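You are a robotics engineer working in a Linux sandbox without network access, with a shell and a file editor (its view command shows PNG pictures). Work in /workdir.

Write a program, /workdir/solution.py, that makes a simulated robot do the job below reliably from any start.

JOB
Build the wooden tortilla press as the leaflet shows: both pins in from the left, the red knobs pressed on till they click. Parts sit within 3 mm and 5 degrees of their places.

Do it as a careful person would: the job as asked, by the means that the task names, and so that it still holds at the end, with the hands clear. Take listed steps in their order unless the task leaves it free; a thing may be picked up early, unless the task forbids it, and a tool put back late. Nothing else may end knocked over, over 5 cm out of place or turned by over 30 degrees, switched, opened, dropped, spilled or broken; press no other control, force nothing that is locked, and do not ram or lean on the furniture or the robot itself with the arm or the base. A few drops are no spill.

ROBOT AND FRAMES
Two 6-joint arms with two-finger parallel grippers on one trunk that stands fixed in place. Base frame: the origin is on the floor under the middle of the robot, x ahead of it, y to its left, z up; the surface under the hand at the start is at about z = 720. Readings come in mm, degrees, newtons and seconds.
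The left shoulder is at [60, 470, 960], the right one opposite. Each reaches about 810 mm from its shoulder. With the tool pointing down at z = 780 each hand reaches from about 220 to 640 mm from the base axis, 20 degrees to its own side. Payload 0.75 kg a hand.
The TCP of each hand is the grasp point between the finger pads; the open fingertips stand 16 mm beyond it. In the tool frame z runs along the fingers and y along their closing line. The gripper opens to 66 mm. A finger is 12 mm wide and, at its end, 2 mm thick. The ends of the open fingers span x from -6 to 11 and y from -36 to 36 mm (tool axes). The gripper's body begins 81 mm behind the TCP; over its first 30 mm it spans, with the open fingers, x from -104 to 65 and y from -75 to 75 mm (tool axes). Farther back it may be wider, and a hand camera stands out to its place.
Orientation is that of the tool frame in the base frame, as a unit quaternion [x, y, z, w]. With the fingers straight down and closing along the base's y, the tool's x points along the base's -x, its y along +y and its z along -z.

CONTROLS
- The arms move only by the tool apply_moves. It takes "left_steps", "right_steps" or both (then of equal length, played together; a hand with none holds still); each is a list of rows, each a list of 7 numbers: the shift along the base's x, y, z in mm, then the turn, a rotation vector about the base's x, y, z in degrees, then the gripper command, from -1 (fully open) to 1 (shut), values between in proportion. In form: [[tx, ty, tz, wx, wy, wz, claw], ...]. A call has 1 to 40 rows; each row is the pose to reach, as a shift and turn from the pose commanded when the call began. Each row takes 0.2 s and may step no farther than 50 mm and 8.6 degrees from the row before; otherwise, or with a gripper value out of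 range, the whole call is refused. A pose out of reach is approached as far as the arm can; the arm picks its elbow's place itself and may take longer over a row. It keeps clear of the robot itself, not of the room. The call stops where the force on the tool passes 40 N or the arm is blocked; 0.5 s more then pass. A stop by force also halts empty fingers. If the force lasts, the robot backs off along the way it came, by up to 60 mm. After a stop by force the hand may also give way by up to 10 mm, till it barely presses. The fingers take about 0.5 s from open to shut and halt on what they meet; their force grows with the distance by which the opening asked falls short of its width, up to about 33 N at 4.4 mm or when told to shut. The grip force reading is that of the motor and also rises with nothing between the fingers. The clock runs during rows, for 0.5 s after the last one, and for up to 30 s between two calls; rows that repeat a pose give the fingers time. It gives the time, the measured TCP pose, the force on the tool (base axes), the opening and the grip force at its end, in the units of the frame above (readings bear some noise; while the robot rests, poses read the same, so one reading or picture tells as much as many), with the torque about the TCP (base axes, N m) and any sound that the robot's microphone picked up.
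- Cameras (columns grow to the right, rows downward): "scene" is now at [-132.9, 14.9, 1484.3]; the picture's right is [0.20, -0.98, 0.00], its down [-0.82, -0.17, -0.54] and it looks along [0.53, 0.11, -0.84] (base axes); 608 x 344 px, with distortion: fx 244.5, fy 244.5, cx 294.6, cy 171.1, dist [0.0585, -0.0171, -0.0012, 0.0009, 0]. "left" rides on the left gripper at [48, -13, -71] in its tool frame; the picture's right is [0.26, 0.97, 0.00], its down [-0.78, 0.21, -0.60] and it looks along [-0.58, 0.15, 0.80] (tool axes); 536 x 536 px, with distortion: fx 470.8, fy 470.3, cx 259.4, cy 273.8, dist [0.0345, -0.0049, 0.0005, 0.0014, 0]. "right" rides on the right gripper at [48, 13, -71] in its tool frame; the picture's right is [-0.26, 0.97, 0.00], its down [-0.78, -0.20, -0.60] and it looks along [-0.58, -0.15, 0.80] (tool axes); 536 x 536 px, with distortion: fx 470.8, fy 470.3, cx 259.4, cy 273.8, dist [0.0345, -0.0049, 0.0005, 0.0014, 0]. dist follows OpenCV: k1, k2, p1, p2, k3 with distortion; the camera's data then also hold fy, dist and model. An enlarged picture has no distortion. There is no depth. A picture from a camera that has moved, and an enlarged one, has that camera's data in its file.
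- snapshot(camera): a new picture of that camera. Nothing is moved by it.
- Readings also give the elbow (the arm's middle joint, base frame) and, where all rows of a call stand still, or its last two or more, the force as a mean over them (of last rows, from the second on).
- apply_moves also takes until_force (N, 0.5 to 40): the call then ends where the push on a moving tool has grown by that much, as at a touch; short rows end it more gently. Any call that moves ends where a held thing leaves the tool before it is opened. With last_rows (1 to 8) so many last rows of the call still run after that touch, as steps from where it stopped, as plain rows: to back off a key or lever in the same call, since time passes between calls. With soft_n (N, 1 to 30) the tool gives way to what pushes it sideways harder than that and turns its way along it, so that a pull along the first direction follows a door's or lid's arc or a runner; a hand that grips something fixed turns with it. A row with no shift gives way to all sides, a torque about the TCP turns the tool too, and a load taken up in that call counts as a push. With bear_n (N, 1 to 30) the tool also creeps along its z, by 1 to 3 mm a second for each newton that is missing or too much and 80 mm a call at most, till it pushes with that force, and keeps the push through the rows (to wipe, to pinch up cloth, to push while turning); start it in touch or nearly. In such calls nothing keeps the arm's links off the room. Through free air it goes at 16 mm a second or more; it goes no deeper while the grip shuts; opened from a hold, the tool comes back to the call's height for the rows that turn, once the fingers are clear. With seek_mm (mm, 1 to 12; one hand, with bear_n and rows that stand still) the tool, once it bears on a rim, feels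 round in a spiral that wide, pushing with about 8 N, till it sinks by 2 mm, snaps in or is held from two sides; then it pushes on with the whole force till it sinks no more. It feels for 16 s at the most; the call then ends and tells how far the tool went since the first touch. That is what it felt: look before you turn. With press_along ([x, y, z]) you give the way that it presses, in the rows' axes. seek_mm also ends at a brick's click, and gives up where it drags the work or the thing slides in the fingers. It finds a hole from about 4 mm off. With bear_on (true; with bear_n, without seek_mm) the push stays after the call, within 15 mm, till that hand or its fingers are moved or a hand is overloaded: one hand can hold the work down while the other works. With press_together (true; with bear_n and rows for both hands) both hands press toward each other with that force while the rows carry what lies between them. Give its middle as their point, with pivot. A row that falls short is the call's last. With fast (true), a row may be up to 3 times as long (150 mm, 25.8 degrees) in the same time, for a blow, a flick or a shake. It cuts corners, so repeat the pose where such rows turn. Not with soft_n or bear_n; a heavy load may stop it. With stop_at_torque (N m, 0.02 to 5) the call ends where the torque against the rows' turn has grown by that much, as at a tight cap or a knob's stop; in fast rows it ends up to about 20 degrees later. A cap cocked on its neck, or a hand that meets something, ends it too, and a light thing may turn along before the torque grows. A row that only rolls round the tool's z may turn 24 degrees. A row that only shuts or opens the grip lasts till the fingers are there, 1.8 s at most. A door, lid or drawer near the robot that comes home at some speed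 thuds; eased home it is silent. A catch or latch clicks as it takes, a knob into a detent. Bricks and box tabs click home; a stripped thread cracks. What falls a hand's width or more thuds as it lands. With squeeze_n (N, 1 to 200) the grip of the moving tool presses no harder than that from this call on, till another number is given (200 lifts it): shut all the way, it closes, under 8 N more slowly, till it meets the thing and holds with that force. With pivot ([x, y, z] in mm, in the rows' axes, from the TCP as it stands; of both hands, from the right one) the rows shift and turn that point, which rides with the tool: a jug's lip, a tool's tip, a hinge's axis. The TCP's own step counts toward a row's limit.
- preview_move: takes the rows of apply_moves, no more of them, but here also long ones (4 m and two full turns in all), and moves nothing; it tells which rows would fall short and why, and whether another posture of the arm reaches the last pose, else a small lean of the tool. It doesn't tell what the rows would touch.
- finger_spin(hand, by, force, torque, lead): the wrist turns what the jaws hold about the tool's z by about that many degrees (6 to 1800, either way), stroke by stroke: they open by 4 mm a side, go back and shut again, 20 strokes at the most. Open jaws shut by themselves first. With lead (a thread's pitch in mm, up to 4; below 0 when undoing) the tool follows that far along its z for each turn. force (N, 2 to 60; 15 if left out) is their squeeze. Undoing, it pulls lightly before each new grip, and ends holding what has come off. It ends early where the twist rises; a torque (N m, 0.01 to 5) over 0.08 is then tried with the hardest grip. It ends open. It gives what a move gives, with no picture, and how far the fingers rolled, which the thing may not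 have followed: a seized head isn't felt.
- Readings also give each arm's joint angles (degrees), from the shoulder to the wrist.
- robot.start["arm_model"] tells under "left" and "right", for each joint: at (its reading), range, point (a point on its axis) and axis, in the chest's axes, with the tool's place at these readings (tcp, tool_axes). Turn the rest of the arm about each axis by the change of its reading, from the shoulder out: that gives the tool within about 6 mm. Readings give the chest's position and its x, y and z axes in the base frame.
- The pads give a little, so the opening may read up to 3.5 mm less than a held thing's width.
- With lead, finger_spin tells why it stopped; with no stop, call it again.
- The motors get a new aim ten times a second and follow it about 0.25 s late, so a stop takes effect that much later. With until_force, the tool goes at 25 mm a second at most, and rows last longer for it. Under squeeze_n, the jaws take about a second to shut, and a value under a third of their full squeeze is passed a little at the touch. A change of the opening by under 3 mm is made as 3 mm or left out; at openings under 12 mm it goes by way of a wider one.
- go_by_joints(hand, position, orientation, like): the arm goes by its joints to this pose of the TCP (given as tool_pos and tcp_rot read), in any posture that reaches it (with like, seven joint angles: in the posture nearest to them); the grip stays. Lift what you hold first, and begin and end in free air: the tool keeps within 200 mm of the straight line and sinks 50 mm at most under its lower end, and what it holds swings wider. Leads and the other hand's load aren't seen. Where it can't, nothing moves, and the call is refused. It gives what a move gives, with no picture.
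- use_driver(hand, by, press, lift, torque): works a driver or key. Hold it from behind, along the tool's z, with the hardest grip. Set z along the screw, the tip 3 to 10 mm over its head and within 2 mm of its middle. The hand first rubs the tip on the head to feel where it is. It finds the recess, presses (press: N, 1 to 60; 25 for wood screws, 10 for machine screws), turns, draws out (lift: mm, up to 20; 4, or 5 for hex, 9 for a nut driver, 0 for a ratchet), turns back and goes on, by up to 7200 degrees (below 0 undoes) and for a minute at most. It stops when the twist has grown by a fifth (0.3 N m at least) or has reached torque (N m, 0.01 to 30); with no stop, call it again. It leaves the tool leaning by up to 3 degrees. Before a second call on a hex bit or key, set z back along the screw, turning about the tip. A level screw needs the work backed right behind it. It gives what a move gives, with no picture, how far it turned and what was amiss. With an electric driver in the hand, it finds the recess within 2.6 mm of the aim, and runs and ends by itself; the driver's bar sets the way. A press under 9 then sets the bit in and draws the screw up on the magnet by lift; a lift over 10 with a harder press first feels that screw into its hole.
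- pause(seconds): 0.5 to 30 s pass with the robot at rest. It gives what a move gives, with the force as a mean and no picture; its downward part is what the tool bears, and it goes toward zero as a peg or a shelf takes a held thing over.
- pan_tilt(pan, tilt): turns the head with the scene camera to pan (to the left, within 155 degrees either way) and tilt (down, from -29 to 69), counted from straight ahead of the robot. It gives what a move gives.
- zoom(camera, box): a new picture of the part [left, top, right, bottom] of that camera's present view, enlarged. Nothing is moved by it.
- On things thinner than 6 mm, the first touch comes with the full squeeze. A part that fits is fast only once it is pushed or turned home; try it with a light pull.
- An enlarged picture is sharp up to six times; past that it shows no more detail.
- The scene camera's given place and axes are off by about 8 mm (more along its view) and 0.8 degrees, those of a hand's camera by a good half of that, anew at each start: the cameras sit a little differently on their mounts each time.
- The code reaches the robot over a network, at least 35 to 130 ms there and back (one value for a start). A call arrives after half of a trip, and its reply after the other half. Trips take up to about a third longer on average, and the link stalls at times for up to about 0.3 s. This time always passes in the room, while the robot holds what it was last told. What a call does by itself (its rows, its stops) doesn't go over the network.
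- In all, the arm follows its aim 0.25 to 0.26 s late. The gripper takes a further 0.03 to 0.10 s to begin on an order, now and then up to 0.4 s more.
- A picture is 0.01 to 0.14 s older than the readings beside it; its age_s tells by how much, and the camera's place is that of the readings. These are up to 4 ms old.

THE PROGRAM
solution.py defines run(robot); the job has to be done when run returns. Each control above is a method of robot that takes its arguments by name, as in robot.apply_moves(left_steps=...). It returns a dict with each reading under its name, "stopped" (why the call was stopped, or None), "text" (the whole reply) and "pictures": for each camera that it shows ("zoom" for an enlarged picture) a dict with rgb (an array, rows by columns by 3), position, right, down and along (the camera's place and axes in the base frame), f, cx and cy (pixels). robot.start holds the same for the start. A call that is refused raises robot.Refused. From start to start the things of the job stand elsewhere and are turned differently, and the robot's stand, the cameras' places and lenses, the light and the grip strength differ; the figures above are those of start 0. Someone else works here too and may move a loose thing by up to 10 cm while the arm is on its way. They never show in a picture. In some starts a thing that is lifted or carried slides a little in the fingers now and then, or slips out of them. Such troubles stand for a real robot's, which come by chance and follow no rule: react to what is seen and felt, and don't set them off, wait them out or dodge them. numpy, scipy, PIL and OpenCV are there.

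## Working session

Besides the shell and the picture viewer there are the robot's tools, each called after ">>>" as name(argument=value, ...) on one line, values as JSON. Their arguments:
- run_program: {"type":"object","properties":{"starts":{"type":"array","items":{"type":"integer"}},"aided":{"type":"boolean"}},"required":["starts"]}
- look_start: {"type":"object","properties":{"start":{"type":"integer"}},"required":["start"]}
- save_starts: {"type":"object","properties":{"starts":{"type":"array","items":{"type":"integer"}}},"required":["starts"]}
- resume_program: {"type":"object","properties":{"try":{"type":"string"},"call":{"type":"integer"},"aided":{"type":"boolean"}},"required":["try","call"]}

Start 0 reads:
t: 0.0
left_tool_pos: [321.6, 722.9, 1042.2]
left_tcp_rot: [0.0, 1.0, -0.012, -0.012]
left_contact_force: [0.1, 0.8, 1.1]
left_moment: [-0.03, 0.01, -0.01]
left_finger_gap: 66.0
left_grip_force: 0.2
left_joint angles: [-44.0, 2.2, 0.0, 90.8, 0.0, 89.0, -44.0]
left_elbow: [111.1, 520.1, 1257.0]
right_tool_pos: [396.4, -131.9, 972.2]
right_tcp_rot: [0.0, 1.0, -0.005, -0.005]
right_contact_force: [0.3, 0.5, 0.7]
right_moment: [0.02, -0.01, 0.01]
right_finger_gap: 66.0
right_grip_force: 0.0
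right_joint angles: [45.1, 25.3, 0.0, 71.2, 0.0, 84.4, 45.1]
right_elbow: [188.1, -341.1, 1205.9]
chest position: [-0.1, -0.2, 960.1]
chest axes: [[1.0, -0.0002, 0.0], [0.0002, 1.0, 0.0], [0.0, 0.0, 1.0]]
head pan, tilt: [11.4, 57.1]
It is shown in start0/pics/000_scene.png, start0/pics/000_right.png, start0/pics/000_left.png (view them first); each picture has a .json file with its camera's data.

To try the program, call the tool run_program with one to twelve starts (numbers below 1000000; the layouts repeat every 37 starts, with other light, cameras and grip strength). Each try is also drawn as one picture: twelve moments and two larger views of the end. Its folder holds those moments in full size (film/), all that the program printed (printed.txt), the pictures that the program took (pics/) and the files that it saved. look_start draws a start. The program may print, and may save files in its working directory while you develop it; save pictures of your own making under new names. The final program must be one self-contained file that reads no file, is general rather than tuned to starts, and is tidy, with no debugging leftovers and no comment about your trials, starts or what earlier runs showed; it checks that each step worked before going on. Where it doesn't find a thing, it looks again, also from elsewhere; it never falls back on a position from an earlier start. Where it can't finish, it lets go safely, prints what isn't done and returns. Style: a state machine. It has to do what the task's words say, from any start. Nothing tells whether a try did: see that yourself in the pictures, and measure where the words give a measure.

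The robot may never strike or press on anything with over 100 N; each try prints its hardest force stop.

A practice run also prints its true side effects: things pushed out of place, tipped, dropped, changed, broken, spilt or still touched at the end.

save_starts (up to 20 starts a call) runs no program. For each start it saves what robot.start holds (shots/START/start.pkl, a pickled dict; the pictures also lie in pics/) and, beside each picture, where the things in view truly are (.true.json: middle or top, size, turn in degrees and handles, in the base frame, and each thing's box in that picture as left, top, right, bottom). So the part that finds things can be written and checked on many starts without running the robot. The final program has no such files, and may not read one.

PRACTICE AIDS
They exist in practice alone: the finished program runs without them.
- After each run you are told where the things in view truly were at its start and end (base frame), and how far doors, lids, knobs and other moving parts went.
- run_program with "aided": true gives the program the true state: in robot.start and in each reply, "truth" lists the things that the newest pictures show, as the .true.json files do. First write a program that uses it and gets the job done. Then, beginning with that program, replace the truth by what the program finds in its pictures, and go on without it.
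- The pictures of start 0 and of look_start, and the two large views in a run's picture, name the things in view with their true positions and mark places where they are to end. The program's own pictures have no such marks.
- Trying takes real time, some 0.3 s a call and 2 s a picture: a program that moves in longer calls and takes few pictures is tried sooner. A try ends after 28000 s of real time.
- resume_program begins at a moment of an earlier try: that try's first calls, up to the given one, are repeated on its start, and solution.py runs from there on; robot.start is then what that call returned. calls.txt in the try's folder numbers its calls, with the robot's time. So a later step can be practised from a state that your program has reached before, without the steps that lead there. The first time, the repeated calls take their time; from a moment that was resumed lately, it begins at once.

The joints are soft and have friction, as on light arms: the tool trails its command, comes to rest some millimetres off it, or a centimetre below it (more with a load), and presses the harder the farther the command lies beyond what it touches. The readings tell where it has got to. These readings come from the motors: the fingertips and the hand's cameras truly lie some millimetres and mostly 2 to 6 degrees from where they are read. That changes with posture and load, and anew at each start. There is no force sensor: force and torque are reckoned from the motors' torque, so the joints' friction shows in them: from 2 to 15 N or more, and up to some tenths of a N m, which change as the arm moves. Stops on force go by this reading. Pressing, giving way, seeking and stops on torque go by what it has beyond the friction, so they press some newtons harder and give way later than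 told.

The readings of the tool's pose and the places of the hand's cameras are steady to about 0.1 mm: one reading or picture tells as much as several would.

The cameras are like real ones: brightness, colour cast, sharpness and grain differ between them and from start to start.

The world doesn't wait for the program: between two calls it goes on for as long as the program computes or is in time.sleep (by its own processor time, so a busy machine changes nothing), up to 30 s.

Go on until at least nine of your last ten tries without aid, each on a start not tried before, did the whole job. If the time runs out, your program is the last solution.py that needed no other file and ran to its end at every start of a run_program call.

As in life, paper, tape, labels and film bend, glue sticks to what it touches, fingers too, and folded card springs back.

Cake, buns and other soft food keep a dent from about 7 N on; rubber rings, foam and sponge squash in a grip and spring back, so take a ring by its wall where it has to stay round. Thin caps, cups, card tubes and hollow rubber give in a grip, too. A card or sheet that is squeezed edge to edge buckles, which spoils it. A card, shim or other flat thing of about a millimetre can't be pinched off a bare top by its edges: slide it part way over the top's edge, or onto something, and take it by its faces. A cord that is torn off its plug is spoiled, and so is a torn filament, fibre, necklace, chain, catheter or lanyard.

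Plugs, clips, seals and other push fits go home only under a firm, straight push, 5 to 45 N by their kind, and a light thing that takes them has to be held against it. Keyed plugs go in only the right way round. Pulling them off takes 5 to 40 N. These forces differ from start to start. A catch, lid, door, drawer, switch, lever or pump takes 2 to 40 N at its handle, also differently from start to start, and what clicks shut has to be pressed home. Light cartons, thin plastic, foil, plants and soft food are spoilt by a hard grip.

```bash
cd /workdir; ls -laR . | head -50; cat start0/pics/*.json; nproc; free -g; python3 -V; pip list 2>/dev/null | head -50
```

```text
.:
total 16
drwxr-xr-x  4 agent agent 4096 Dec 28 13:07 .
drwxr-xr-x 22 root  root  4096 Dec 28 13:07 ..
drwxr-xr-x  2 agent agent 4096 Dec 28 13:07 pics
drwxr-xr-x  3 agent agent 4096 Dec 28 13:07 start0

./pics:
total 8
drwxr-xr-x 2 agent agent 4096 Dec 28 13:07 .
drwxr-xr-x 4 agent agent 4096 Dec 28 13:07 ..

./start0:
total 12
drwxr-xr-x 3 agent agent 4096 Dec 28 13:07 .
drwxr-xr-x 4 agent agent 4096 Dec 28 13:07 ..
drwxr-xr-x 2 agent agent 4096 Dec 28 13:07 pics

./start0/pics:
total 1108
drwxr-xr-x 2 agent agent   4096 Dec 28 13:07 .
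drwxr-xr-x 3 agent agent   4096 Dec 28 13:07 ..
-rw-r--r-- 1 agent agent    273 Jan  1  1970 000_left.json
-rw-r--r-- 1 agent agent 389748 Jan  1  1970 000_left.png
-rw-r--r-- 1 agent agent    277 Jan  1  1970 000_right.json
-rw-r--r-- 1 agent agent 379130 Jan  1  1970 000_right.png
-rw-r--r-- 1 agent agent    274 Jan  1  1970 000_scene.json
-rw-r--r-- 1 agent agent 337731 Jan  1  1970 000_scene.png
{"position": [275.8, 711.6, 1114.0], "right": [-0.256, 0.9666, -0.0162], "down": [0.7905, 0.2189, 0.572], "along": [0.5564, 0.1337, -0.8201], "f": 470.8, "cx": 259.4, "cy": 273.8, "fy": 470.3, "dist": [0.0345, -0.0049, 0.0005, 0.0014, 0], "model": "radial", "age_s": 0.047}{"position": [349.1, -118.9, 1044.0], "right": [0.2561, 0.9665, -0.0127], "down": [0.7815, -0.1993, 0.5912], "along": [0.5689, -0.1614, -0.8064], "f": 470.8, "cx": 259.4, "cy": 273.8, "fy": 470.3, "dist": [0.0345, -0.0049, 0.0005, 0.0014, 0], "model": "radial", "age_s": 0.043}{"position": [-132.9, 14.9, 1484.3], "right": [0.1967, -0.9805, 0.0], "down": [-0.823, -0.1651, -0.5435], "along": [0.5329, 0.1069, -0.8394], "f": 244.5, "cx": 294.6, "cy": 171.1, "fy": 244.5, "dist": [0.0585, -0.0171, -0.0012, 0.0009, 0], "model": "radial", "age_s": 0.022}2
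               total        used        free      shared  buff/cache   available
Mem:               3           0           3           0           0           3
Swap:              0           0           0
Python 3.13.15
```

View /workdir/start0/pics/000_scene.png

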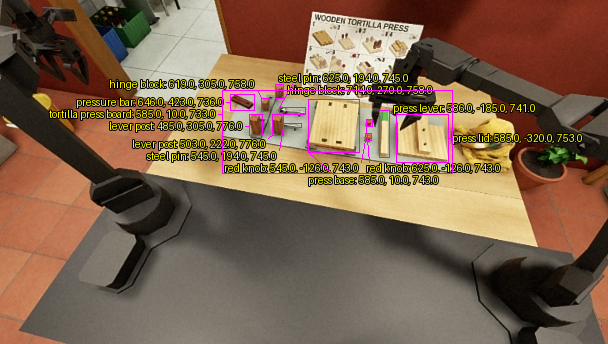

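View /workdir/start0/pics/000_right.png

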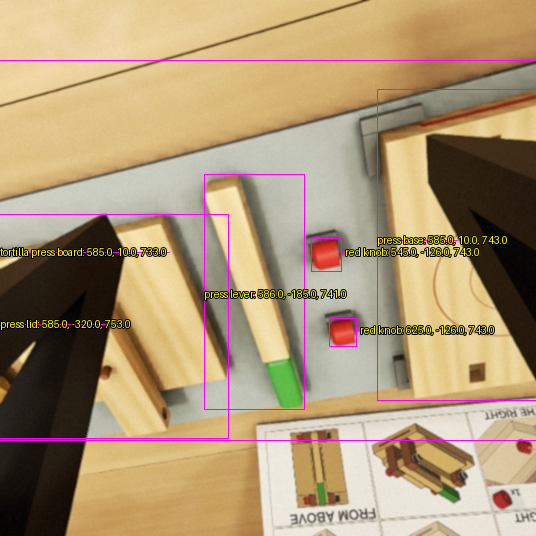

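View /workdir/start0/pics/000_left.png

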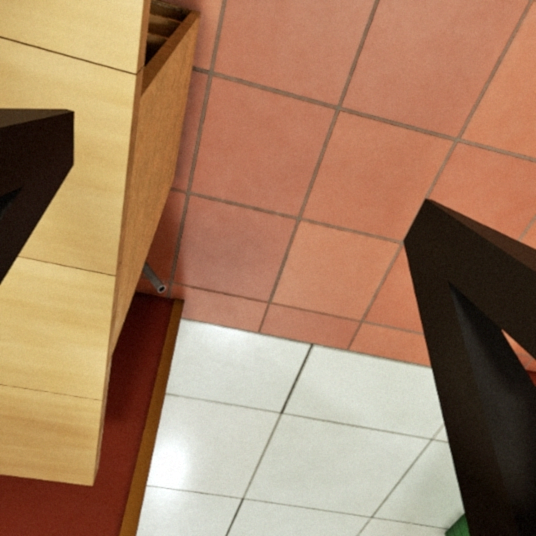

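>>> save_starts(starts=[0,1,2,3,4,5,6,7,8,9,10,11,12,13,14,15,16,17,18,19])

```text
shots/0: start.pkl, pics/000_scene.true.json, pics/000_right.true.json, pics/000_left.true.json
shots/1: start.pkl, pics/000_scene.true.json, pics/000_right.true.json, pics/000_left.true.json
shots/2: start.pkl, pics/000_scene.true.json, pics/000_right.true.json, pics/000_left.true.json
shots/3: start.pkl, pics/000_scene.true.json, pics/000_right.true.json, pics/000_left.true.json
shots/4: start.pkl, pics/000_scene.true.json, pics/000_right.true.json, pics/000_left.true.json
shots/5: start.pkl, pics/000_scene.true.json, pics/000_right.true.json, pics/000_left.true.json
shots/6: start.pkl, pics/000_scene.true.json, pics/000_right.true.json, pics/000_left.true.json
shots/7: start.pkl, pics/000_scene.true.json, pics/000_right.true.json, pics/000_left.true.json
shots/8: start.pkl, pics/000_scene.true.json, pics/000_right.true.json, pics/000_left.true.json
shots/9: start.pkl, pics/000_scene.true.json, pics/000_right.true.json, pics/000_left.true.json
shots/10: start.pkl, pics/000_scene.true.json, pics/000_right.true.json, pics/000_left.true.json
shots/11: start.pkl, pics/000_scene.true.json, pics/000_right.true.json, pics/000_left.true.json
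shots/12: start.pkl, pics/000_scene.true.json, pics/000_right.true.json, pics/000_left.true.json
shots/13: start.pkl, pics/000_scene.true.json, pics/000_right.true.json, pics/000_left.true.json
shots/14: start.pkl, pics/000_scene.true.json, pics/000_right.true.json, pics/000_left.true.json
shots/15: start.pkl, pics/000_scene.true.json, pics/000_right.true.json, pics/000_left.true.json
shots/16: start.pkl, pics/000_scene.true.json, pics/000_right.true.json, pics/000_left.true.json
shots/17: start.pkl, pics/000_scene.true.json, pics/000_right.true.json, pics/000_left.true.json
shots/18: start.pkl, pics/000_scene.true.json, pics/000_right.true.json, pics/000_left.true.json
shots/19: start.pkl, pics/000_scene.true.json, pics/000_right.true.json, pics/000_left.true.json
```

>>> look_start(start=1)

```text
t: 0.0
left_tool_pos: [392.4, 223.9, 977.8]
left_tcp_rot: [0.0, 1.0, 0.003, -0.004]
left_contact_force: [-0.7, 0.1, -0.9]
left_moment: [0.01, -0.03, -0.06]
left_finger_gap: 66.0
left_grip_force: 0.1
left_joint angles: [36.5, 12.4, 0.0, 89.7, 0.1, 78.6, 36.4]
left_elbow: [158.0, 396.9, 1240.1]
right_tool_pos: [316.6, -159.5, 1047.0]
right_tcp_rot: [-0.001, 1.0, -0.003, -0.003]
right_contact_force: [-0.4, 0.6, -0.7]
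right_moment: [-0.02, 0.04, 0.01]
right_finger_gap: 66.0
right_grip_force: 0.0
right_joint angles: [50.4, 8.8, 0.0, 81.4, 0.0, 90.4, 50.3]
right_elbow: [127.0, -389.1, 1246.9]
chest position: [0.1, 0.0, 959.9]
chest axes: [[1.0, 0.0, 0.0], [0.0, 1.0, 0.0], [0.0, 0.0, 1.0]]
head pan, tilt: [-4.5, 52.4]
pictures: runs/002_start1/pics/000_scene.png, runs/002_start1/pics/000_right.png, runs/002_start1/pics/000_left.png
```

```bash
cd /workdir; ls shots/0 shots/0/pics; cat shots/0/pics/000_scene.true.json; echo; python3 -c "
import pickle
d=pickle.load(open('shots/0/start.pkl','rb'))
for k,v in d.items():
    if k=='pictures':
        for c,p in v.items(): print(c,{a:(b if a!='rgb' else b.shape) for a,b in p.items()})
    else: print(k,v)
"; python3 -c "
import numpy,scipy,cv2,PIL;print(numpy.__version__,scipy.__version__,cv2.__version__,PIL.__version__)"; python3 -c "import matplotlib"; which gcc g++ cc
```

```text
shots/0:
pics
start.pkl

shots/0/pics:
000_left.json
000_left.png
000_left.true.json
000_right.json
000_right.png
000_right.true.json
000_scene.json
000_scene.png
000_scene.true.json
{"time_s": 0.0, "things": [{"name": "hinge block", "centre": [714.0, 270.0, 758.0], "size": [22.0, 32.0, 58.0], "yaw": 37.0, "tilt": 0, "foot_top_z": [729.0, 787.0], "box": [275, 84, 283, 98]}, {"name": "hinge block", "centre": [619.0, 305.0, 758.0], "size": [22.0, 32.0, 58.0], "yaw": -90.0, "tilt": 0, "foot_top_z": [729.0, 787.0], "box": [261, 98, 269, 111]}, {"name": "lever post", "centre": [503.0, 222.0, 776.0], "size": [30.0, 32.0, 94.0], "yaw": -96.0, "tilt": 0, "foot_top_z": [729.0, 823.0], "box": [272, 114, 283, 135]}, {"name": "lever post", "centre": [485.0, 305.0, 776.0], "size": [30.0, 32.0, 94.0], "yaw": -90.0, "tilt": 0, "foot_top_z": [729.0, 823.0], "box": [249, 114, 262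, 135]}, {"name": "press lid", "centre": [585.0, -320.0, 753.0], "size": [170.0, 195.0, 48.0], "yaw": -90.0, "tilt": 0, "foot_top_z": [729.0, 777.0], "box": [396, 114, 448, 162]}, {"name": "pressure bar", "centre": [646.0, 423.0, 736.0], "size": [32.0, 104.0, 14.0], "yaw": -21.0, "tilt": 0, "foot_top_z": [729.0, 743.0], "box": [230, 94, 254, 110]}, {"name": "press lever", "centre": [586.0, -185.0, 741.0], "size": [24.0, 230.0, 24.0], "yaw": -90.0, "tilt": 0, "foot_top_z": [729.0, 753.0], "box": [379, 110, 389, 157]}, {"name": "steel pin", "centre": [625.0, 194.0, 745.0], "size": [22.0, 22.0, 112.0], "yaw": -2.0, "tilt": 90, "foot_top_z": [734.0, 756.0], "box": [279, 107, 305, 114]}, {"name": "steel pin", "centre": [545.0, 194.0, 745.0], "size": [22.0, 22.0, 112.0], "yaw": -2.0, "tilt": 90, "foot_top_z": [734.0, 756.0], "box": [283, 123, 301, 127]}, {"name": "red knob", "centre": [625.0, -126.0, 743.0], "size": [22.0, 22.0, 19.0], "yaw": -94.0, "tilt": 89, "foot_top_z": [732.0, 754.0], "box": [366, 119, 372, 126]}, {"name": "red knob", "centre": [545.0, -126.0, 743.0], "size": [22.0, 22.0, 19.0], "yaw": -93.0, "tilt": 89, "foot_top_z": [732.0, 754.0], "box": [365, 133, 371, 140]}, {"name": "press base", "centre": [585.0, 10.0, 743.0], "size": [170.0, 240.0, 28.0], "yaw": -90.0, "tilt": 0, "foot_top_z": [729.0, 757.0], "box": [308, 99, 359, 152]}, {"name": "tortilla press board", "centre": [585.0, 10.0, 733.0], "size": [860.0, 270.0, 26.0], "yaw": -90.0, "tilt": 0, "foot_top_z": [720.0, 746.0], "box": [222, 90, 452, 173]}]}
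stopped None
text t: 0.0
left_tool_pos: [321.6, 722.9, 1042.2]
left_tcp_rot: [0.0, 1.0, -0.012, -0.012]
left_contact_force: [0.1, 0.8, 1.1]
left_moment: [-0.03, 0.01, -0.01]
left_finger_gap: 66.0
left_grip_force: 0.2
left_joint angles: [-44.0, 2.2, 0.0, 90.8, 0.0, 89.0, -44.0]
left_elbow: [111.1, 520.1, 1257.0]
right_tool_pos: [396.4, -131.9, 972.2]
right_tcp_rot: [0.0, 1.0, -0.005, -0.005]
right_contact_force: [0.3, 0.5, 0.7]
right_moment: [0.02, -0.01, 0.01]
right_finger_gap: 66.0
right_grip_force: 0.0
right_joint angles: [45.1, 25.3, 0.0, 71.2, 0.0, 84.4, 45.1]
right_elbow: [188.1, -341.1, 1205.9]
chest position: [-0.1, -0.2, 960.1]
chest axes: [[1.0, -0.0002, 0.0], [0.0002, 1.0, 0.0], [0.0, 0.0, 1.0]]
head pan, tilt: [11.4, 57.1]
t 0.0
left_tool_pos [321.6, 722.9, 1042.2]
left_tcp_rot [0.0, 1.0, -0.012, -0.012]
left_contact_force [0.1, 0.8, 1.1]
left_moment [-0.03, 0.01, -0.01]
left_finger_gap 66.0
left_grip_force 0.2
left_joint angles [-44.0, 2.2, 0.0, 90.8, 0.0, 89.0, -44.0]
left_elbow [111.1, 520.1, 1257.0]
right_tool_pos [396.4, -131.9, 972.2]
right_tcp_rot [0.0, 1.0, -0.005, -0.005]
right_contact_force [0.3, 0.5, 0.7]
right_moment [0.02, -0.01, 0.01]
right_finger_gap 66.0
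right_grip_force 0.0
right_joint angles [45.1, 25.3, 0.0, 71.2, 0.0, 84.4, 45.1]
right_elbow [188.1, -341.1, 1205.9]
chest position [-0.1, -0.2, 960.1]
chest axes [[1.0, -0.0002, 0.0], [0.0002, 1.0, 0.0], [0.0, 0.0, 1.0]]
head pan, tilt [11.4, 57.1]
scene {'position': array([-132.9,   14.9, 1484.3]), 'right': array([ 0.1967, -0.9805,  0.    ]), 'down': array([-0.823 , -0.1651, -0.5435]), 'along': array([ 0.5329,  0.1069, -0.8394]), 'f': 244.5, 'cx': 294.6, 'cy': 171.1, 'fy': 244.5, 'dist': array([ 0.0585, -0.0171, -0.0012,  0.0009,  0.    ]), 'model': 'radial', 'age_s': 0.022, 'rgb': (344, 608, 3)}
right {'position': array([ 349.1, -118.9, 1044. ]), 'right': array([ 0.2561,  0.9665, -0.0127]), 'down': array([ 0.7815, -0.1993,  0.5912]), 'along': array([ 0.5689, -0.1614, -0.8064]), 'f': 470.8, 'cx': 259.4, 'cy': 273.8, 'fy': 470.3, 'dist': array([ 0.0345, -0.0049,  0.0005,  0.0014,  0.    ]), 'model': 'radial', 'age_s': 0.043, 'rgb': (536, 536, 3)}
left {'position': array([ 275.8,  711.6, 1114. ]), 'right': array([-0.256 ,  0.9666, -0.0162]), 'down': array([0.7905, 0.2189, 0.572 ]), 'along': array([ 0.5564,  0.1337, -0.8201]), 'f': 470.8, 'cx': 259.4, 'cy': 273.8, 'fy': 470.3, 'dist': array([ 0.0345, -0.0049,  0.0005,  0.0014,  0.    ]), 'model': 'radial', 'age_s': 0.047, 'rgb': (536, 536, 3)}
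arm_model {'left': {'at': [-44.03, 2.25, 0.0, 90.75, -0.02, 89.04, -44.04], 'range': [[-175.0, 175.0], [-104.0, 70.0], [0.0, 0.0], [2.0, 178.0], [-175.0, 175.0], [-105.0, 126.0], [-175.0, 175.0]], 'point': [[60.0, 470.0, -48.0], [60.0, 470.0, 0.0], [60.0, 470.0, 0.0], [111.2, 519.5, 297.4], [254.9, 658.3, 287.0], [326.7, 727.7, 281.7], [323.9, 725.2, 177.0]], 'axis': [[0.0, 0.0, -1.0], [-0.695, 0.719, 0.0], [0.0, 0.0, 0.0], [-0.695, 0.719, 0.0], [-0.718, -0.694, 0.0524], [-0.695, 0.719, 0.0004], [0.0259, 0.0244, 0.9994]], 'slides': [False, False, False, False, False, False, False], 'tcp': [321.6, 722.9, 82.1], 'tool_axes': [[-0.9997, -0.0003, 0.0251], [-0.0009, 0.9997, -0.0244], [-0.0251, -0.0244, -0.9994]]}, 'right': {'at': [45.14, 25.28, 0.0, 71.22, -0.01, 84.38, 45.06], 'range': [[-175.0, 175.0], [-104.0, 70.0], [0.0, 0.0], [2.0, 178.0], [-175.0, 175.0], [-105.0, 126.0], [-175.0, 175.0]], 'point': [[60.0, -470.0, -48.1], [60.0, -470.0, 0.0], [60.0, -470.0, 0.0], [188.4, -341.0, 245.8], [328.5, -200.2, 223.2], [398.6, -129.7, 211.8], [397.5, -130.9, 107.1]], 'axis': [[0.0, 0.0, 1.0], [-0.7088, 0.7054, 0.0], [0.0, 0.0, 0.0], [-0.7088, 0.7054, 0.0], [0.7009, 0.7043, -0.1133], [-0.7088, 0.7054, -0.0002], [-0.0107, -0.0111, -0.9999]], 'slides': [False, False, False, False, False, False, False], 'tcp': [396.6, -131.9, 12.1], 'tool_axes': [[-1.0, -0.0006, 0.0099], [-0.0007, 0.9999, -0.0111], [-0.0099, -0.0111, -0.9999]]}}
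2.3.5 1.16.1 4.12.0 12.3.0Traceback (most recent call last):
  File "<string>", line 1, in <module>
    import matplotlib
ModuleNotFoundError: No module named 'matplotlib'
which: no gcc in (/usr/local/sbin:/usr/local/bin:/usr/sbin:/usr/bin:/sbin:/bin)
which: no g++ in (/usr/local/sbin:/usr/local/bin:/usr/sbin:/usr/bin:/sbin:/bin)
which: no cc in (/usr/local/sbin:/usr/local/bin:/usr/sbin:/usr/bin:/sbin:/bin)
```

View /workdir/runs/002_start1/pics/000_scene.png

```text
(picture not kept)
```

View /workdir/shots/1/pics/000_left.png

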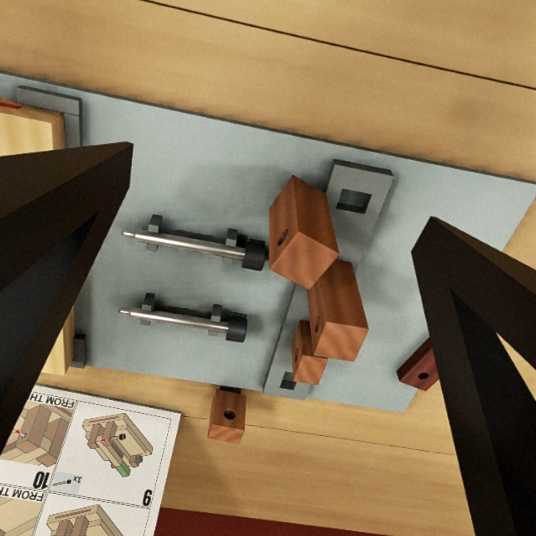

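```bash
cd /workdir; cat > tab.py <<'E'
import json,pickle,sys,glob,os
for s in sorted(int(x) for x in os.listdir('shots')):
    d=pickle.load(open(f'shots/{s}/start.pkl','rb'))
    t=json.load(open(f'shots/{s}/pics/000_scene.true.json'))['things']
    print('==',s,d['left_tool_pos'],d['right_tool_pos'],d['chest position'],d['head pan, tilt'],d['pictures']['scene']['position'],d['pictures']['scene']['f'],d['pictures']['left']['f'])
    for x in t: print('   ',x['name'],x['centre'],x['size'],x['yaw'],x['tilt'])
E
python3 tab.py | head -150
cat > solution.py <<'E'
def run(robot):
    print(robot.start['head pan, tilt'])
    robot.zoom(camera='scene', box=[215,25,340,115])
    robot.zoom(camera='scene', box=[215,25,280,75])
    robot.zoom(camera='scene', box=[275,25,340,75])
    robot.zoom(camera='scene', box=[215,65,280,115])
    robot.zoom(camera='scene', box=[275,65,340,115])
    robot.zoom(camera='scene', box=[140,100,260,190])
    robot.zoom(camera='scene', box=[240,100,330,190])
    robot.zoom(camera='scene', box=[300,100,410,190])
E
```

```text
== 0 [321.6, 722.9, 1042.2] [396.4, -131.9, 972.2] [-0.1, -0.2, 960.1] [11.4, 57.1] [-132.9   14.9 1484.3] 244.5 470.8
    hinge block [714.0, 270.0, 758.0] [22.0, 32.0, 58.0] 37.0 0
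    hinge block [619.0, 305.0, 758.0] [22.0, 32.0, 58.0] -90.0 0
    lever post [503.0, 222.0, 776.0] [30.0, 32.0, 94.0] -96.0 0
    lever post [485.0, 305.0, 776.0] [30.0, 32.0, 94.0] -90.0 0
    press lid [585.0, -320.0, 753.0] [170.0, 195.0, 48.0] -90.0 0
    pressure bar [646.0, 423.0, 736.0] [32.0, 104.0, 14.0] -21.0 0
    press lever [586.0, -185.0, 741.0] [24.0, 230.0, 24.0] -90.0 0
    steel pin [625.0, 194.0, 745.0] [22.0, 22.0, 112.0] -2.0 90
    steel pin [545.0, 194.0, 745.0] [22.0, 22.0, 112.0] -2.0 90
    red knob [625.0, -126.0, 743.0] [22.0, 22.0, 19.0] -94.0 89
    red knob [545.0, -126.0, 743.0] [22.0, 22.0, 19.0] -93.0 89
    press base [585.0, 10.0, 743.0] [170.0, 240.0, 28.0] -90.0 0
    tortilla press board [585.0, 10.0, 733.0] [860.0, 270.0, 26.0] -90.0 0
== 1 [392.4, 223.9, 977.8] [316.6, -159.5, 1047.0] [0.1, 0.0, 959.9] [-4.5, 52.4] [-126.2   -6.3 1490.6] 282.5 470.8
    hinge block [732.0, 252.0, 749.0] [22.0, 32.0, 58.0] -5.0 0
    hinge block [619.0, 305.0, 758.0] [22.0, 32.0, 58.0] -90.0 0
    lever post [551.0, 305.0, 776.0] [30.0, 32.0, 94.0] -90.0 0
    lever post [492.0, 264.0, 776.0] [30.0, 32.0, 94.0] 70.0 0
    press lid [586.0, -320.0, 753.0] [170.0, 195.0, 48.0] -90.0 0
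    pressure bar [614.0, 436.0, 736.0] [32.0, 104.0, 14.0] -104.0 0
    press lever [586.0, -185.0, 741.0] [24.0, 230.0, 24.0] -90.0 0
    steel pin [625.0, 194.0, 745.0] [22.0, 22.0, 112.0] -2.0 90
    steel pin [545.0, 194.0, 745.0] [22.0, 22.0, 112.0] -2.0 90
    red knob [625.0, -125.0, 743.0] [22.0, 22.0, 19.0] -94.0 89
    red knob [545.0, -125.0, 743.0] [22.0, 22.0, 19.0] -93.0 89
    press base [585.0, 10.0, 743.0] [170.0, 240.0, 28.0] -90.0 0
    tortilla press board [585.0, 10.0, 733.0] [860.0, 270.0, 26.0] -90.0 0
== 2 [368.1, 198.9, 1043.2] [371.8, -191.4, 994.6] [0.0, -0.1, 960.1] [4.5, 43.6] [-117.4    7.1 1503.8] 241.0 470.8
    hinge block [649.0, 407.0, 749.0] [22.0, 32.0, 58.0] -74.0 0
    hinge block [569.0, 255.0, 758.0] [22.0, 32.0, 58.0] -90.0 0
    lever post [501.0, 255.0, 776.0] [30.0, 32.0, 94.0] -90.0 0
    lever post [435.0, 255.0, 776.0] [30.0, 32.0, 94.0] -90.0 0
    press lid [535.0, -370.0, 753.0] [170.0, 195.0, 48.0] -90.0 0
    pressure bar [459.0, 342.0, 736.0] [32.0, 104.0, 14.0] 126.0 0
    press lever [536.0, -235.0, 741.0] [24.0, 230.0, 24.0] -90.0 0
    steel pin [575.0, 144.0, 745.0] [22.0, 22.0, 112.0] -2.0 90
    steel pin [495.0, 144.0, 745.0] [22.0, 22.0, 112.0] -2.0 90
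    red knob [575.0, -176.0, 743.0] [22.0, 22.0, 19.0] -94.0 89
    red knob [495.0, -176.0, 743.0] [22.0, 22.0, 19.0] -93.0 89
    press base [535.0, -40.0, 743.0] [170.0, 240.0, 28.0] -90.0 0
    tortilla press board [535.0, -40.0, 733.0] [860.0, 270.0, 26.0] -90.0 0
== 3 [308.3, 732.7, 971.1] [266.4, -114.6, 1075.2] [0.0, -0.1, 960.0] [-0.4, 37.7] [-1.1220e+02 -6.0000e-01  1.5134e+03] 225.5 470.8
    hinge block [668.0, 347.0, 758.0] [22.0, 32.0, 58.0] -157.0 0
    hinge block [569.0, 305.0, 758.0] [22.0, 32.0, 58.0] -90.0 0
    lever post [501.0, 305.0, 776.0] [30.0, 32.0, 94.0] -90.0 0
    lever post [435.0, 305.0, 776.0] [30.0, 32.0, 94.0] -90.0 0
    press lid [535.0, -320.0, 753.0] [170.0, 195.0, 48.0] -90.0 0
    pressure bar [532.0, 444.0, 735.0] [32.0, 104.0, 14.0] -42.0 10
    press lever [536.0, -185.0, 741.0] [24.0, 230.0, 24.0] -90.0 0
    steel pin [575.0, 194.0, 745.0] [22.0, 22.0, 112.0] -2.0 90
    steel pin [495.0, 194.0, 745.0] [22.0, 22.0, 112.0] -2.0 90
    red knob [575.0, -126.0, 743.0] [22.0, 22.0, 19.0] -91.0 89
    red knob [495.0, -125.0, 743.0] [22.0, 22.0, 19.0] -90.0 89
    press base [535.0, 10.0, 743.0] [170.0, 240.0, 28.0] -90.0 0
== 4 [307.8, 737.3, 1052.9] [336.8, -109.1, 1021.4] [-0.2, 0.1, 959.9] [-7.7, 56.1] [-130.9  -10.3 1485.5] 240.8 470.8
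    hinge block [599.0, 404.0, 758.0] [22.0, 32.0, 58.0] 162.0 0
    hinge block [487.0, 223.0, 758.0] [22.0, 32.0, 58.0] 122.0 0
    lever post [551.0, 305.0, 776.0] [30.0, 32.0, 94.0] -90.0 0
    lever post [485.0, 305.0, 776.0] [30.0, 32.0, 94.0] -90.0 0
    press lid [586.0, -320.0, 753.0] [170.0, 195.0, 48.0] -90.0 0
    pressure bar [679.0, 388.0, 736.0] [32.0, 104.0, 14.0] 142.0 0
    press lever [586.0, -185.0, 741.0] [24.0, 230.0, 24.0] -90.0 0
    steel pin [625.0, 194.0, 745.0] [22.0, 22.0, 112.0] -2.0 90
    steel pin [545.0, 194.0, 745.0] [22.0, 22.0, 112.0] -2.0 90
    red knob [625.0, -125.0, 743.0] [22.0, 22.0, 19.0] -94.0 89
    red knob [545.0, -125.0, 743.0] [22.0, 22.0, 19.0] -93.0 89
    press base [585.0, 10.0, 743.0] [170.0, 240.0, 28.0] -90.0 0
    tortilla press board [585.0, 10.0, 733.0] [860.0, 270.0, 26.0] -90.0 0
== 5 [263.0, 122.5, 1073.6] [321.6, -149.4, 1030.6] [-0.2, -0.0, 960.0] [-10.0, 43.8] [-118.5  -15.6 1503.6] 218.5 470.8
    hinge block [724.0, 368.0, 731.0] [22.0, 32.0, 58.0] 38.0 90
    hinge block [569.0, 255.0, 758.0] [22.0, 32.0, 58.0] -90.0 0
    lever post [501.0, 255.0, 776.0] [30.0, 32.0, 94.0] -90.0 0
    lever post [435.0, 255.0, 776.0] [30.0, 32.0, 94.0] -90.0 0
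    press lid [535.0, -370.0, 753.0] [170.0, 195.0, 48.0] -90.0 0
    pressure bar [506.0, 409.0, 732.0] [32.0, 104.0, 14.0] -82.0 12
    press lever [536.0, -235.0, 741.0] [24.0, 230.0, 24.0] -90.0 0
    steel pin [575.0, 144.0, 745.0] [22.0, 22.0, 112.0] -1.0 90
    steel pin [495.0, 144.0, 745.0] [22.0, 22.0, 112.0] -1.0 90
    red knob [575.0, -176.0, 743.0] [22.0, 22.0, 19.0] -90.0 89
    red knob [495.0, -175.0, 743.0] [22.0, 22.0, 19.0] -90.0 89
    press base [535.0, -40.0, 743.0] [170.0, 240.0, 28.0] -90.0 0
    tortilla press board [535.0, -40.0, 733.0] [860.0, 270.0, 26.0] -90.0 0
== 6 [349.4, 230.5, 1067.5] [343.2, -87.1, 999.1] [0.0, -0.2, 960.0] [-1.9, 55.4] [-129.5   -2.6 1486.5] 212.5 470.8
    hinge block [497.0, 414.0, 758.0] [22.0, 32.0, 58.0] 156.0 0
    hinge block [569.0, 305.0, 758.0] [22.0, 32.0, 58.0] -90.0 0
    lever post [501.0, 305.0, 776.0] [30.0, 32.0, 94.0] -90.0 0
    lever post [435.0, 246.0, 776.0] [30.0, 32.0, 94.0] 0.0 0
    press lid [535.0, -320.0, 753.0] [170.0, 195.0, 48.0] -90.0 0
    pressure bar [589.0, 418.0, 736.0] [32.0, 104.0, 14.0] -130.0 0
    press lever [536.0, -185.0, 741.0] [24.0, 230.0, 24.0] -90.0 0
    steel pin [575.0, 194.0, 745.0] [22.0, 22.0, 112.0] -2.0 90
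    steel pin [495.0, 194.0, 745.0] [22.0, 22.0, 112.0] -2.0 90
    red knob [575.0, -126.0, 743.0] [22.0, 22.0, 19.0] -94.0 89
    red knob [495.0, -126.0, 743.0] [22.0, 22.0, 19.0] -93.0 89
    press base [535.0, 10.0, 743.0] [170.0, 240.0, 28.0] -90.0 0
    tortilla press board [535.0, 10.0, 733.0] [860.0, 270.0, 26.0] -90.0 0
== 7 [337.1, 109.5, 1048.3] [383.8, -165.7, 986.9] [0.1, -0.1, 960.0] [5.5, 55.5] [-129.9    7.4 1486.3] 239.0 470.8
    hinge block [660.0, 365.0, 758.0] [22.0, 32.0, 58.0] -16.0 0
    hinge block [569.0, 255.0, 758.0] [22.0, 32.0, 58.0] -90.0 0
    lever post [501.0, 255.0, 776.0] [30.0, 32.0, 94.0] -90.0 0
    lever post [435.0, 255.0, 776.0] [30.0, 32.0, 94.0] -90.0 0
    press lid [535.0, -370.0, 753.0] [170.0, 195.0, 48.0] -90.0 0
    pressure bar [488.0, 385.0, 736.0] [32.0, 104.0, 14.0] 64.0 0
    press lever [536.0, -235.0, 741.0] [24.0, 230.0, 24.0] -90.0 0
    steel pin [575.0, 144.0, 745.0] [22.0, 22.0, 112.0] -2.0 90
    steel pin [495.0, 144.0, 745.0] [22.0, 22.0, 112.0] -2.0 90
    red knob [575.0, -176.0, 743.0] [22.0, 22.0, 19.0] -94.0 89
    red knob [495.0, -176.0, 743.0] [22.0, 22.0, 19.0] -93.0 89
    press base [535.0, -40.0, 743.0] [170.0, 240.0, 28.0] -90.0 0
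    tortilla press board [535.0, -40.0, 733.0] [860.0, 270.0, 26.0] -90.0 0
== 8 [315.0, 731.1, 1067.3] [377.2, -181.6, 1006.8] [-0.1, -0.0, 960.1] [-13.4, 38.7] [-115.5  -21.7 1511.7] 259.6 470.8
    hinge block [731.0, 300.0, 749.0] [22.0, 32.0, 58.0] 24.0 0
    hinge block [619.0, 305.0, 758.0] [22.0, 32.0, 58.0] -90.0 0
    lever post [551.0, 305.0, 776.0] [30.0, 32.0, 94.0] -90.0 0
    lever post [485.0, 223.0, 776.0] [30.0, 32.0, 94.0] 137.0 0
    press lid [585.0, -320.0, 753.0] [170.0, 195.0, 48.0] -90.0 0
    pressure bar [698.0, 377.0, 736.0] [32.0, 104.0, 14.0] 57.0 0
    press lever [586.0, -185.0, 741.0] [24.0, 230.0, 24.0] -90.0 0
    steel pin [625.0, 194.0, 745.0] [22.0, 22.0, 112.0] 1.0 90
    steel pin [545.0, 194.0, 745.0] [22.0, 22.0, 112.0] 1.0 90
    red knob [625.0, -126.0, 743.0] [22.0, 22.0, 19.0] -91.0 89
    red knob [545.0, -126.0, 743.0] [22.0, 22.0, 19.0] -90.0 89
    press base [585.0, 10.0, 743.0] [170.0, 240.0, 28.0] -90.0 0
    tortilla press board [585.0, 10.0, 733.0] [860.0, 270.0, 26.0] -90.0 0
== 9 [366.9, 201.2, 1042.9] [281.9, -66.9, 1070.1] [-0.1, -0.1, 960.1] [7.6, 37.5] [-112.9   12.6 1513.7] 219.4 470.8
    hinge block [599.0, 434.0, 758.0] [22.0, 32.0, 58.0] -93.0 0
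    hinge block [584.0, 223.0, 758.0] [22.0, 32.0, 58.0] -7.0 0
    lever post [551.0, 305.0, 776.0] [30.0, 32.0, 94.0] -90.0 0
    lever post [485.0, 305.0, 776.0] [30.0, 32.0, 94.0] -90.0 0
    press lid [586.0, -320.0, 753.0] [170.0, 195.0, 48.0] -90.0 0
    pressure bar [667.0, 415.0, 736.0] [32.0, 104.0, 14.0] 163.0 0
    press lever [586.0, -185.0, 741.0] [24.0, 230.0, 24.0] -90.0 0
    steel pin [625.0, 194.0, 745.0] [22.0, 22.0, 112.0] -2.0 90
    steel pin [545.0, 194.0, 745.0] [22.0, 22.0, 112.0] -2.0 90
    red knob [625.0, -125.0, 743.0] [22.0, 22.0, 19.0] -94.0 89
    red knob [545.0, -125.0, 743.0] [22.0, 22.0, 19.0] -93.0 89
    press base [585.0, 10.0, 743.0] [170.0, 240.0, 28.0] -90.0 0
    tortilla press board [585.0, 10.0, 733.0] [860.0, 270.0, 26.0] -90.0 0
== 10 [331.9, 712.0, 1041.0] [322.5, -146.6, 1048.9] [0.0, -0.1, 960.0] [-17.6, 49.1] [-126.2  -25.6 1495.5] 282.4 470.8
    hinge block [713.0, 319.0, 758.0] [22.0, 32.0, 58.0] 78.0 0
    hinge block [619.0, 255.0, 758.0] [22.0, 32.0, 58.0] -90.0 0
    lever post [551.0, 255.0, 776.0] [30.0, 32.0, 94.0] -90.0 0
    lever post [485.0, 255.0, 776.0] [30.0, 32.0, 94.0] -90.0 0
    press lid [585.0, -370.0, 753.0] [170.0, 195.0, 48.0] -90.0 0
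    pressure bar [647.0, 382.0, 736.0] [32.0, 104.0, 14.0] 14.0 0
    press lever [586.0, -235.0, 741.0] [24.0, 230.0, 24.0] -90.0 0
    steel pin [625.0, 144.0, 745.0] [22.0, 22.0, 112.0] -2.0 90
    steel pin [545.0, 144.0, 745.0] [22.0, 22.0, 112.0] -2.0 90
    red knob [625.0, -176.0, 743.0] [22.0, 22.0, 19.0] -94.0 89Traceback (most recent call last):
  File "/workdir/tab.py", line 6, in <module>
    for x in t: print('   ',x['name'],x['centre'],x['size'],x['yaw'],x['tilt'])
                                                  ~^^^^^^^^
KeyError: 'size'
```

>>> run_program(starts=[1])

```text
start 1: the program ran to its end; ended at 0 s after 8 calls; force stops 0; side effects: none; picture: runs/003_start1/film.png
truly, at the start (base frame, mm): hinge block middle [732.0, 252.0, 749.0], turned -5.0 degrees; hinge block middle [619.0, 305.0, 758.0], turned -90.0 degrees; lever post middle [551.0, 305.0, 776.0], turned -90.0 degrees; lever post middle [492.0, 264.0, 776.0], turned 70.0 degrees; press lid middle [586.0, -320.0, 753.0], turned -90.0 degrees; pressure bar middle [614.0, 436.0, 736.0], turned -104.0 degrees; press lever middle [586.0, -185.0, 741.0], turned -90.0 degrees; steel pin middle [625.0, 194.0, 745.0], turned -2.0 degrees; steel pin middle [545.0, 194.0, 745.0], turned -2.0 degrees; red knob middle [625.0, -125.0, 743.0], turned -94.0 degrees; red knob middle [545.0, -125.0, 743.0], turned -93.0 degrees; press base middle [585.0, 10.0, 743.0], turned -90.0 degrees; tortilla press board middle [585.0, 10.0, 733.0], turned -90.0 degrees
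truly, at the end (base frame, mm): hinge block middle [732.0, 252.0, 749.0], turned -5.0 degrees; hinge block middle [619.0, 305.0, 758.0], turned -90.0 degrees; lever post middle [551.0, 305.0, 776.0], turned -90.0 degrees; lever post middle [492.0, 264.0, 776.0], turned 70.0 degrees; press lid middle [586.0, -320.0, 753.0], turned -90.0 degrees; pressure bar middle [614.0, 436.0, 736.0], turned -104.0 degrees; press lever middle [586.0, -185.0, 741.0], turned -90.0 degrees; steel pin middle [625.0, 194.0, 745.0], turned -2.0 degrees; steel pin middle [545.0, 194.0, 745.0], turned -2.0 degrees; red knob middle [625.0, -125.0, 743.0], turned -94.0 degrees; red knob middle [545.0, -125.0, 743.0], turned -93.0 degrees; press base middle [585.0, 10.0, 743.0], turned -90.0 degrees; tortilla press board middle [585.0, 10.0, 733.0], turned -90.0 degrees
[-4.5, 52.4]
```

```bash
cd /workdir; ls -R runs/003_start1; cat runs/003_start1/calls.txt; python3 -c "
from PIL import Image
import glob
for f in sorted(glob.glob('runs/003_start1/pics/*.png')): print(f,Image.open(f).size)"; cat runs/003_start1/pics/001*.json
```

```text
runs/003_start1:
calls.txt
film
film.png
pics
printed.txt
solution.py

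runs/003_start1/film:
00_0s.png
01_0s.png
02_0s.png
03_0s.png
04_0s.png
05_0s.png
06_0s.png
07_0s.png
08_0s.png
09_0s.png
10_0s.png
11_0s.png

runs/003_start1/pics:
000_left.json
000_left.png
000_right.json
000_right.png
000_scene.json
000_scene.png
001_zoom.json
001_zoom.png
002_zoom.json
002_zoom.png
003_zoom.json
003_zoom.png
004_zoom.json
004_zoom.png
005_zoom.json
005_zoom.png
006_zoom.json
006_zoom.png
007_zoom.json
007_zoom.png
008_zoom.json
008_zoom.png
1 0.1 s zoom
2 0.1 s zoom
3 0.1 s zoom
4 0.2 s zoom
5 0.2 s zoom
6 0.3 s zoom
7 0.3 s zoom
8 0.4 s zoom
runs/003_start1/pics/000_left.png (536, 536)
runs/003_start1/pics/000_right.png (536, 536)
runs/003_start1/pics/000_scene.png (608, 344)
runs/003_start1/pics/001_zoom.png (608, 346)
runs/003_start1/pics/002_zoom.png (608, 346)
runs/003_start1/pics/003_zoom.png (608, 346)
runs/003_start1/pics/004_zoom.png (608, 346)
runs/003_start1/pics/005_zoom.png (608, 346)
runs/003_start1/pics/006_zoom.png (608, 346)
runs/003_start1/pics/007_zoom.png (608, 346)
runs/003_start1/pics/008_zoom.png (608, 346)
{"position": [-126.2, -6.3, 1490.6], "right": [-0.0783, -0.9969, 0.0], "down": [-0.79, 0.062, -0.61], "along": [0.6081, -0.0477, -0.7924], "f": 1107.7, "cx": 370.3, "cy": 563.9, "age_s": 0.018}
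```

```bash
cd /workdir; cat > mont.py <<'E'
import sys
from PIL import Image, ImageDraw
def mont(files,out,cols=2,scale=1.0,label=True):
    ims=[Image.open(f).convert('RGB') for f in files]
    ims=[i.resize((int(i.width*scale),int(i.height*scale)),Image.LANCZOS) for i in ims]
    w=max(i.width for i in ims);h=max(i.height for i in ims)
    rows=(len(ims)+cols-1)//cols
    M=Image.new('RGB',(w*cols,h*rows))
    for k,i in enumerate(ims):
        if label: ImageDraw.Draw(i).text((3,3),'/'.join(files[k].split('/')[-3:]),fill=(0,255,255))
        M.paste(i,((k%cols)*w,(k//cols)*h))
    M.save(out)
if __name__=='__main__':
    mont(sys.argv[4:],sys.argv[1],int(sys.argv[2]),float(sys.argv[3]))
E
python3 mont.py m.png 2 1.5 runs/003_start1/pics/00[2345]_zoom.png;python3 mont.py m2.png 2 1.4 runs/003_start1/pics/00[1678]_zoom.png
```

```text
(no output)
```

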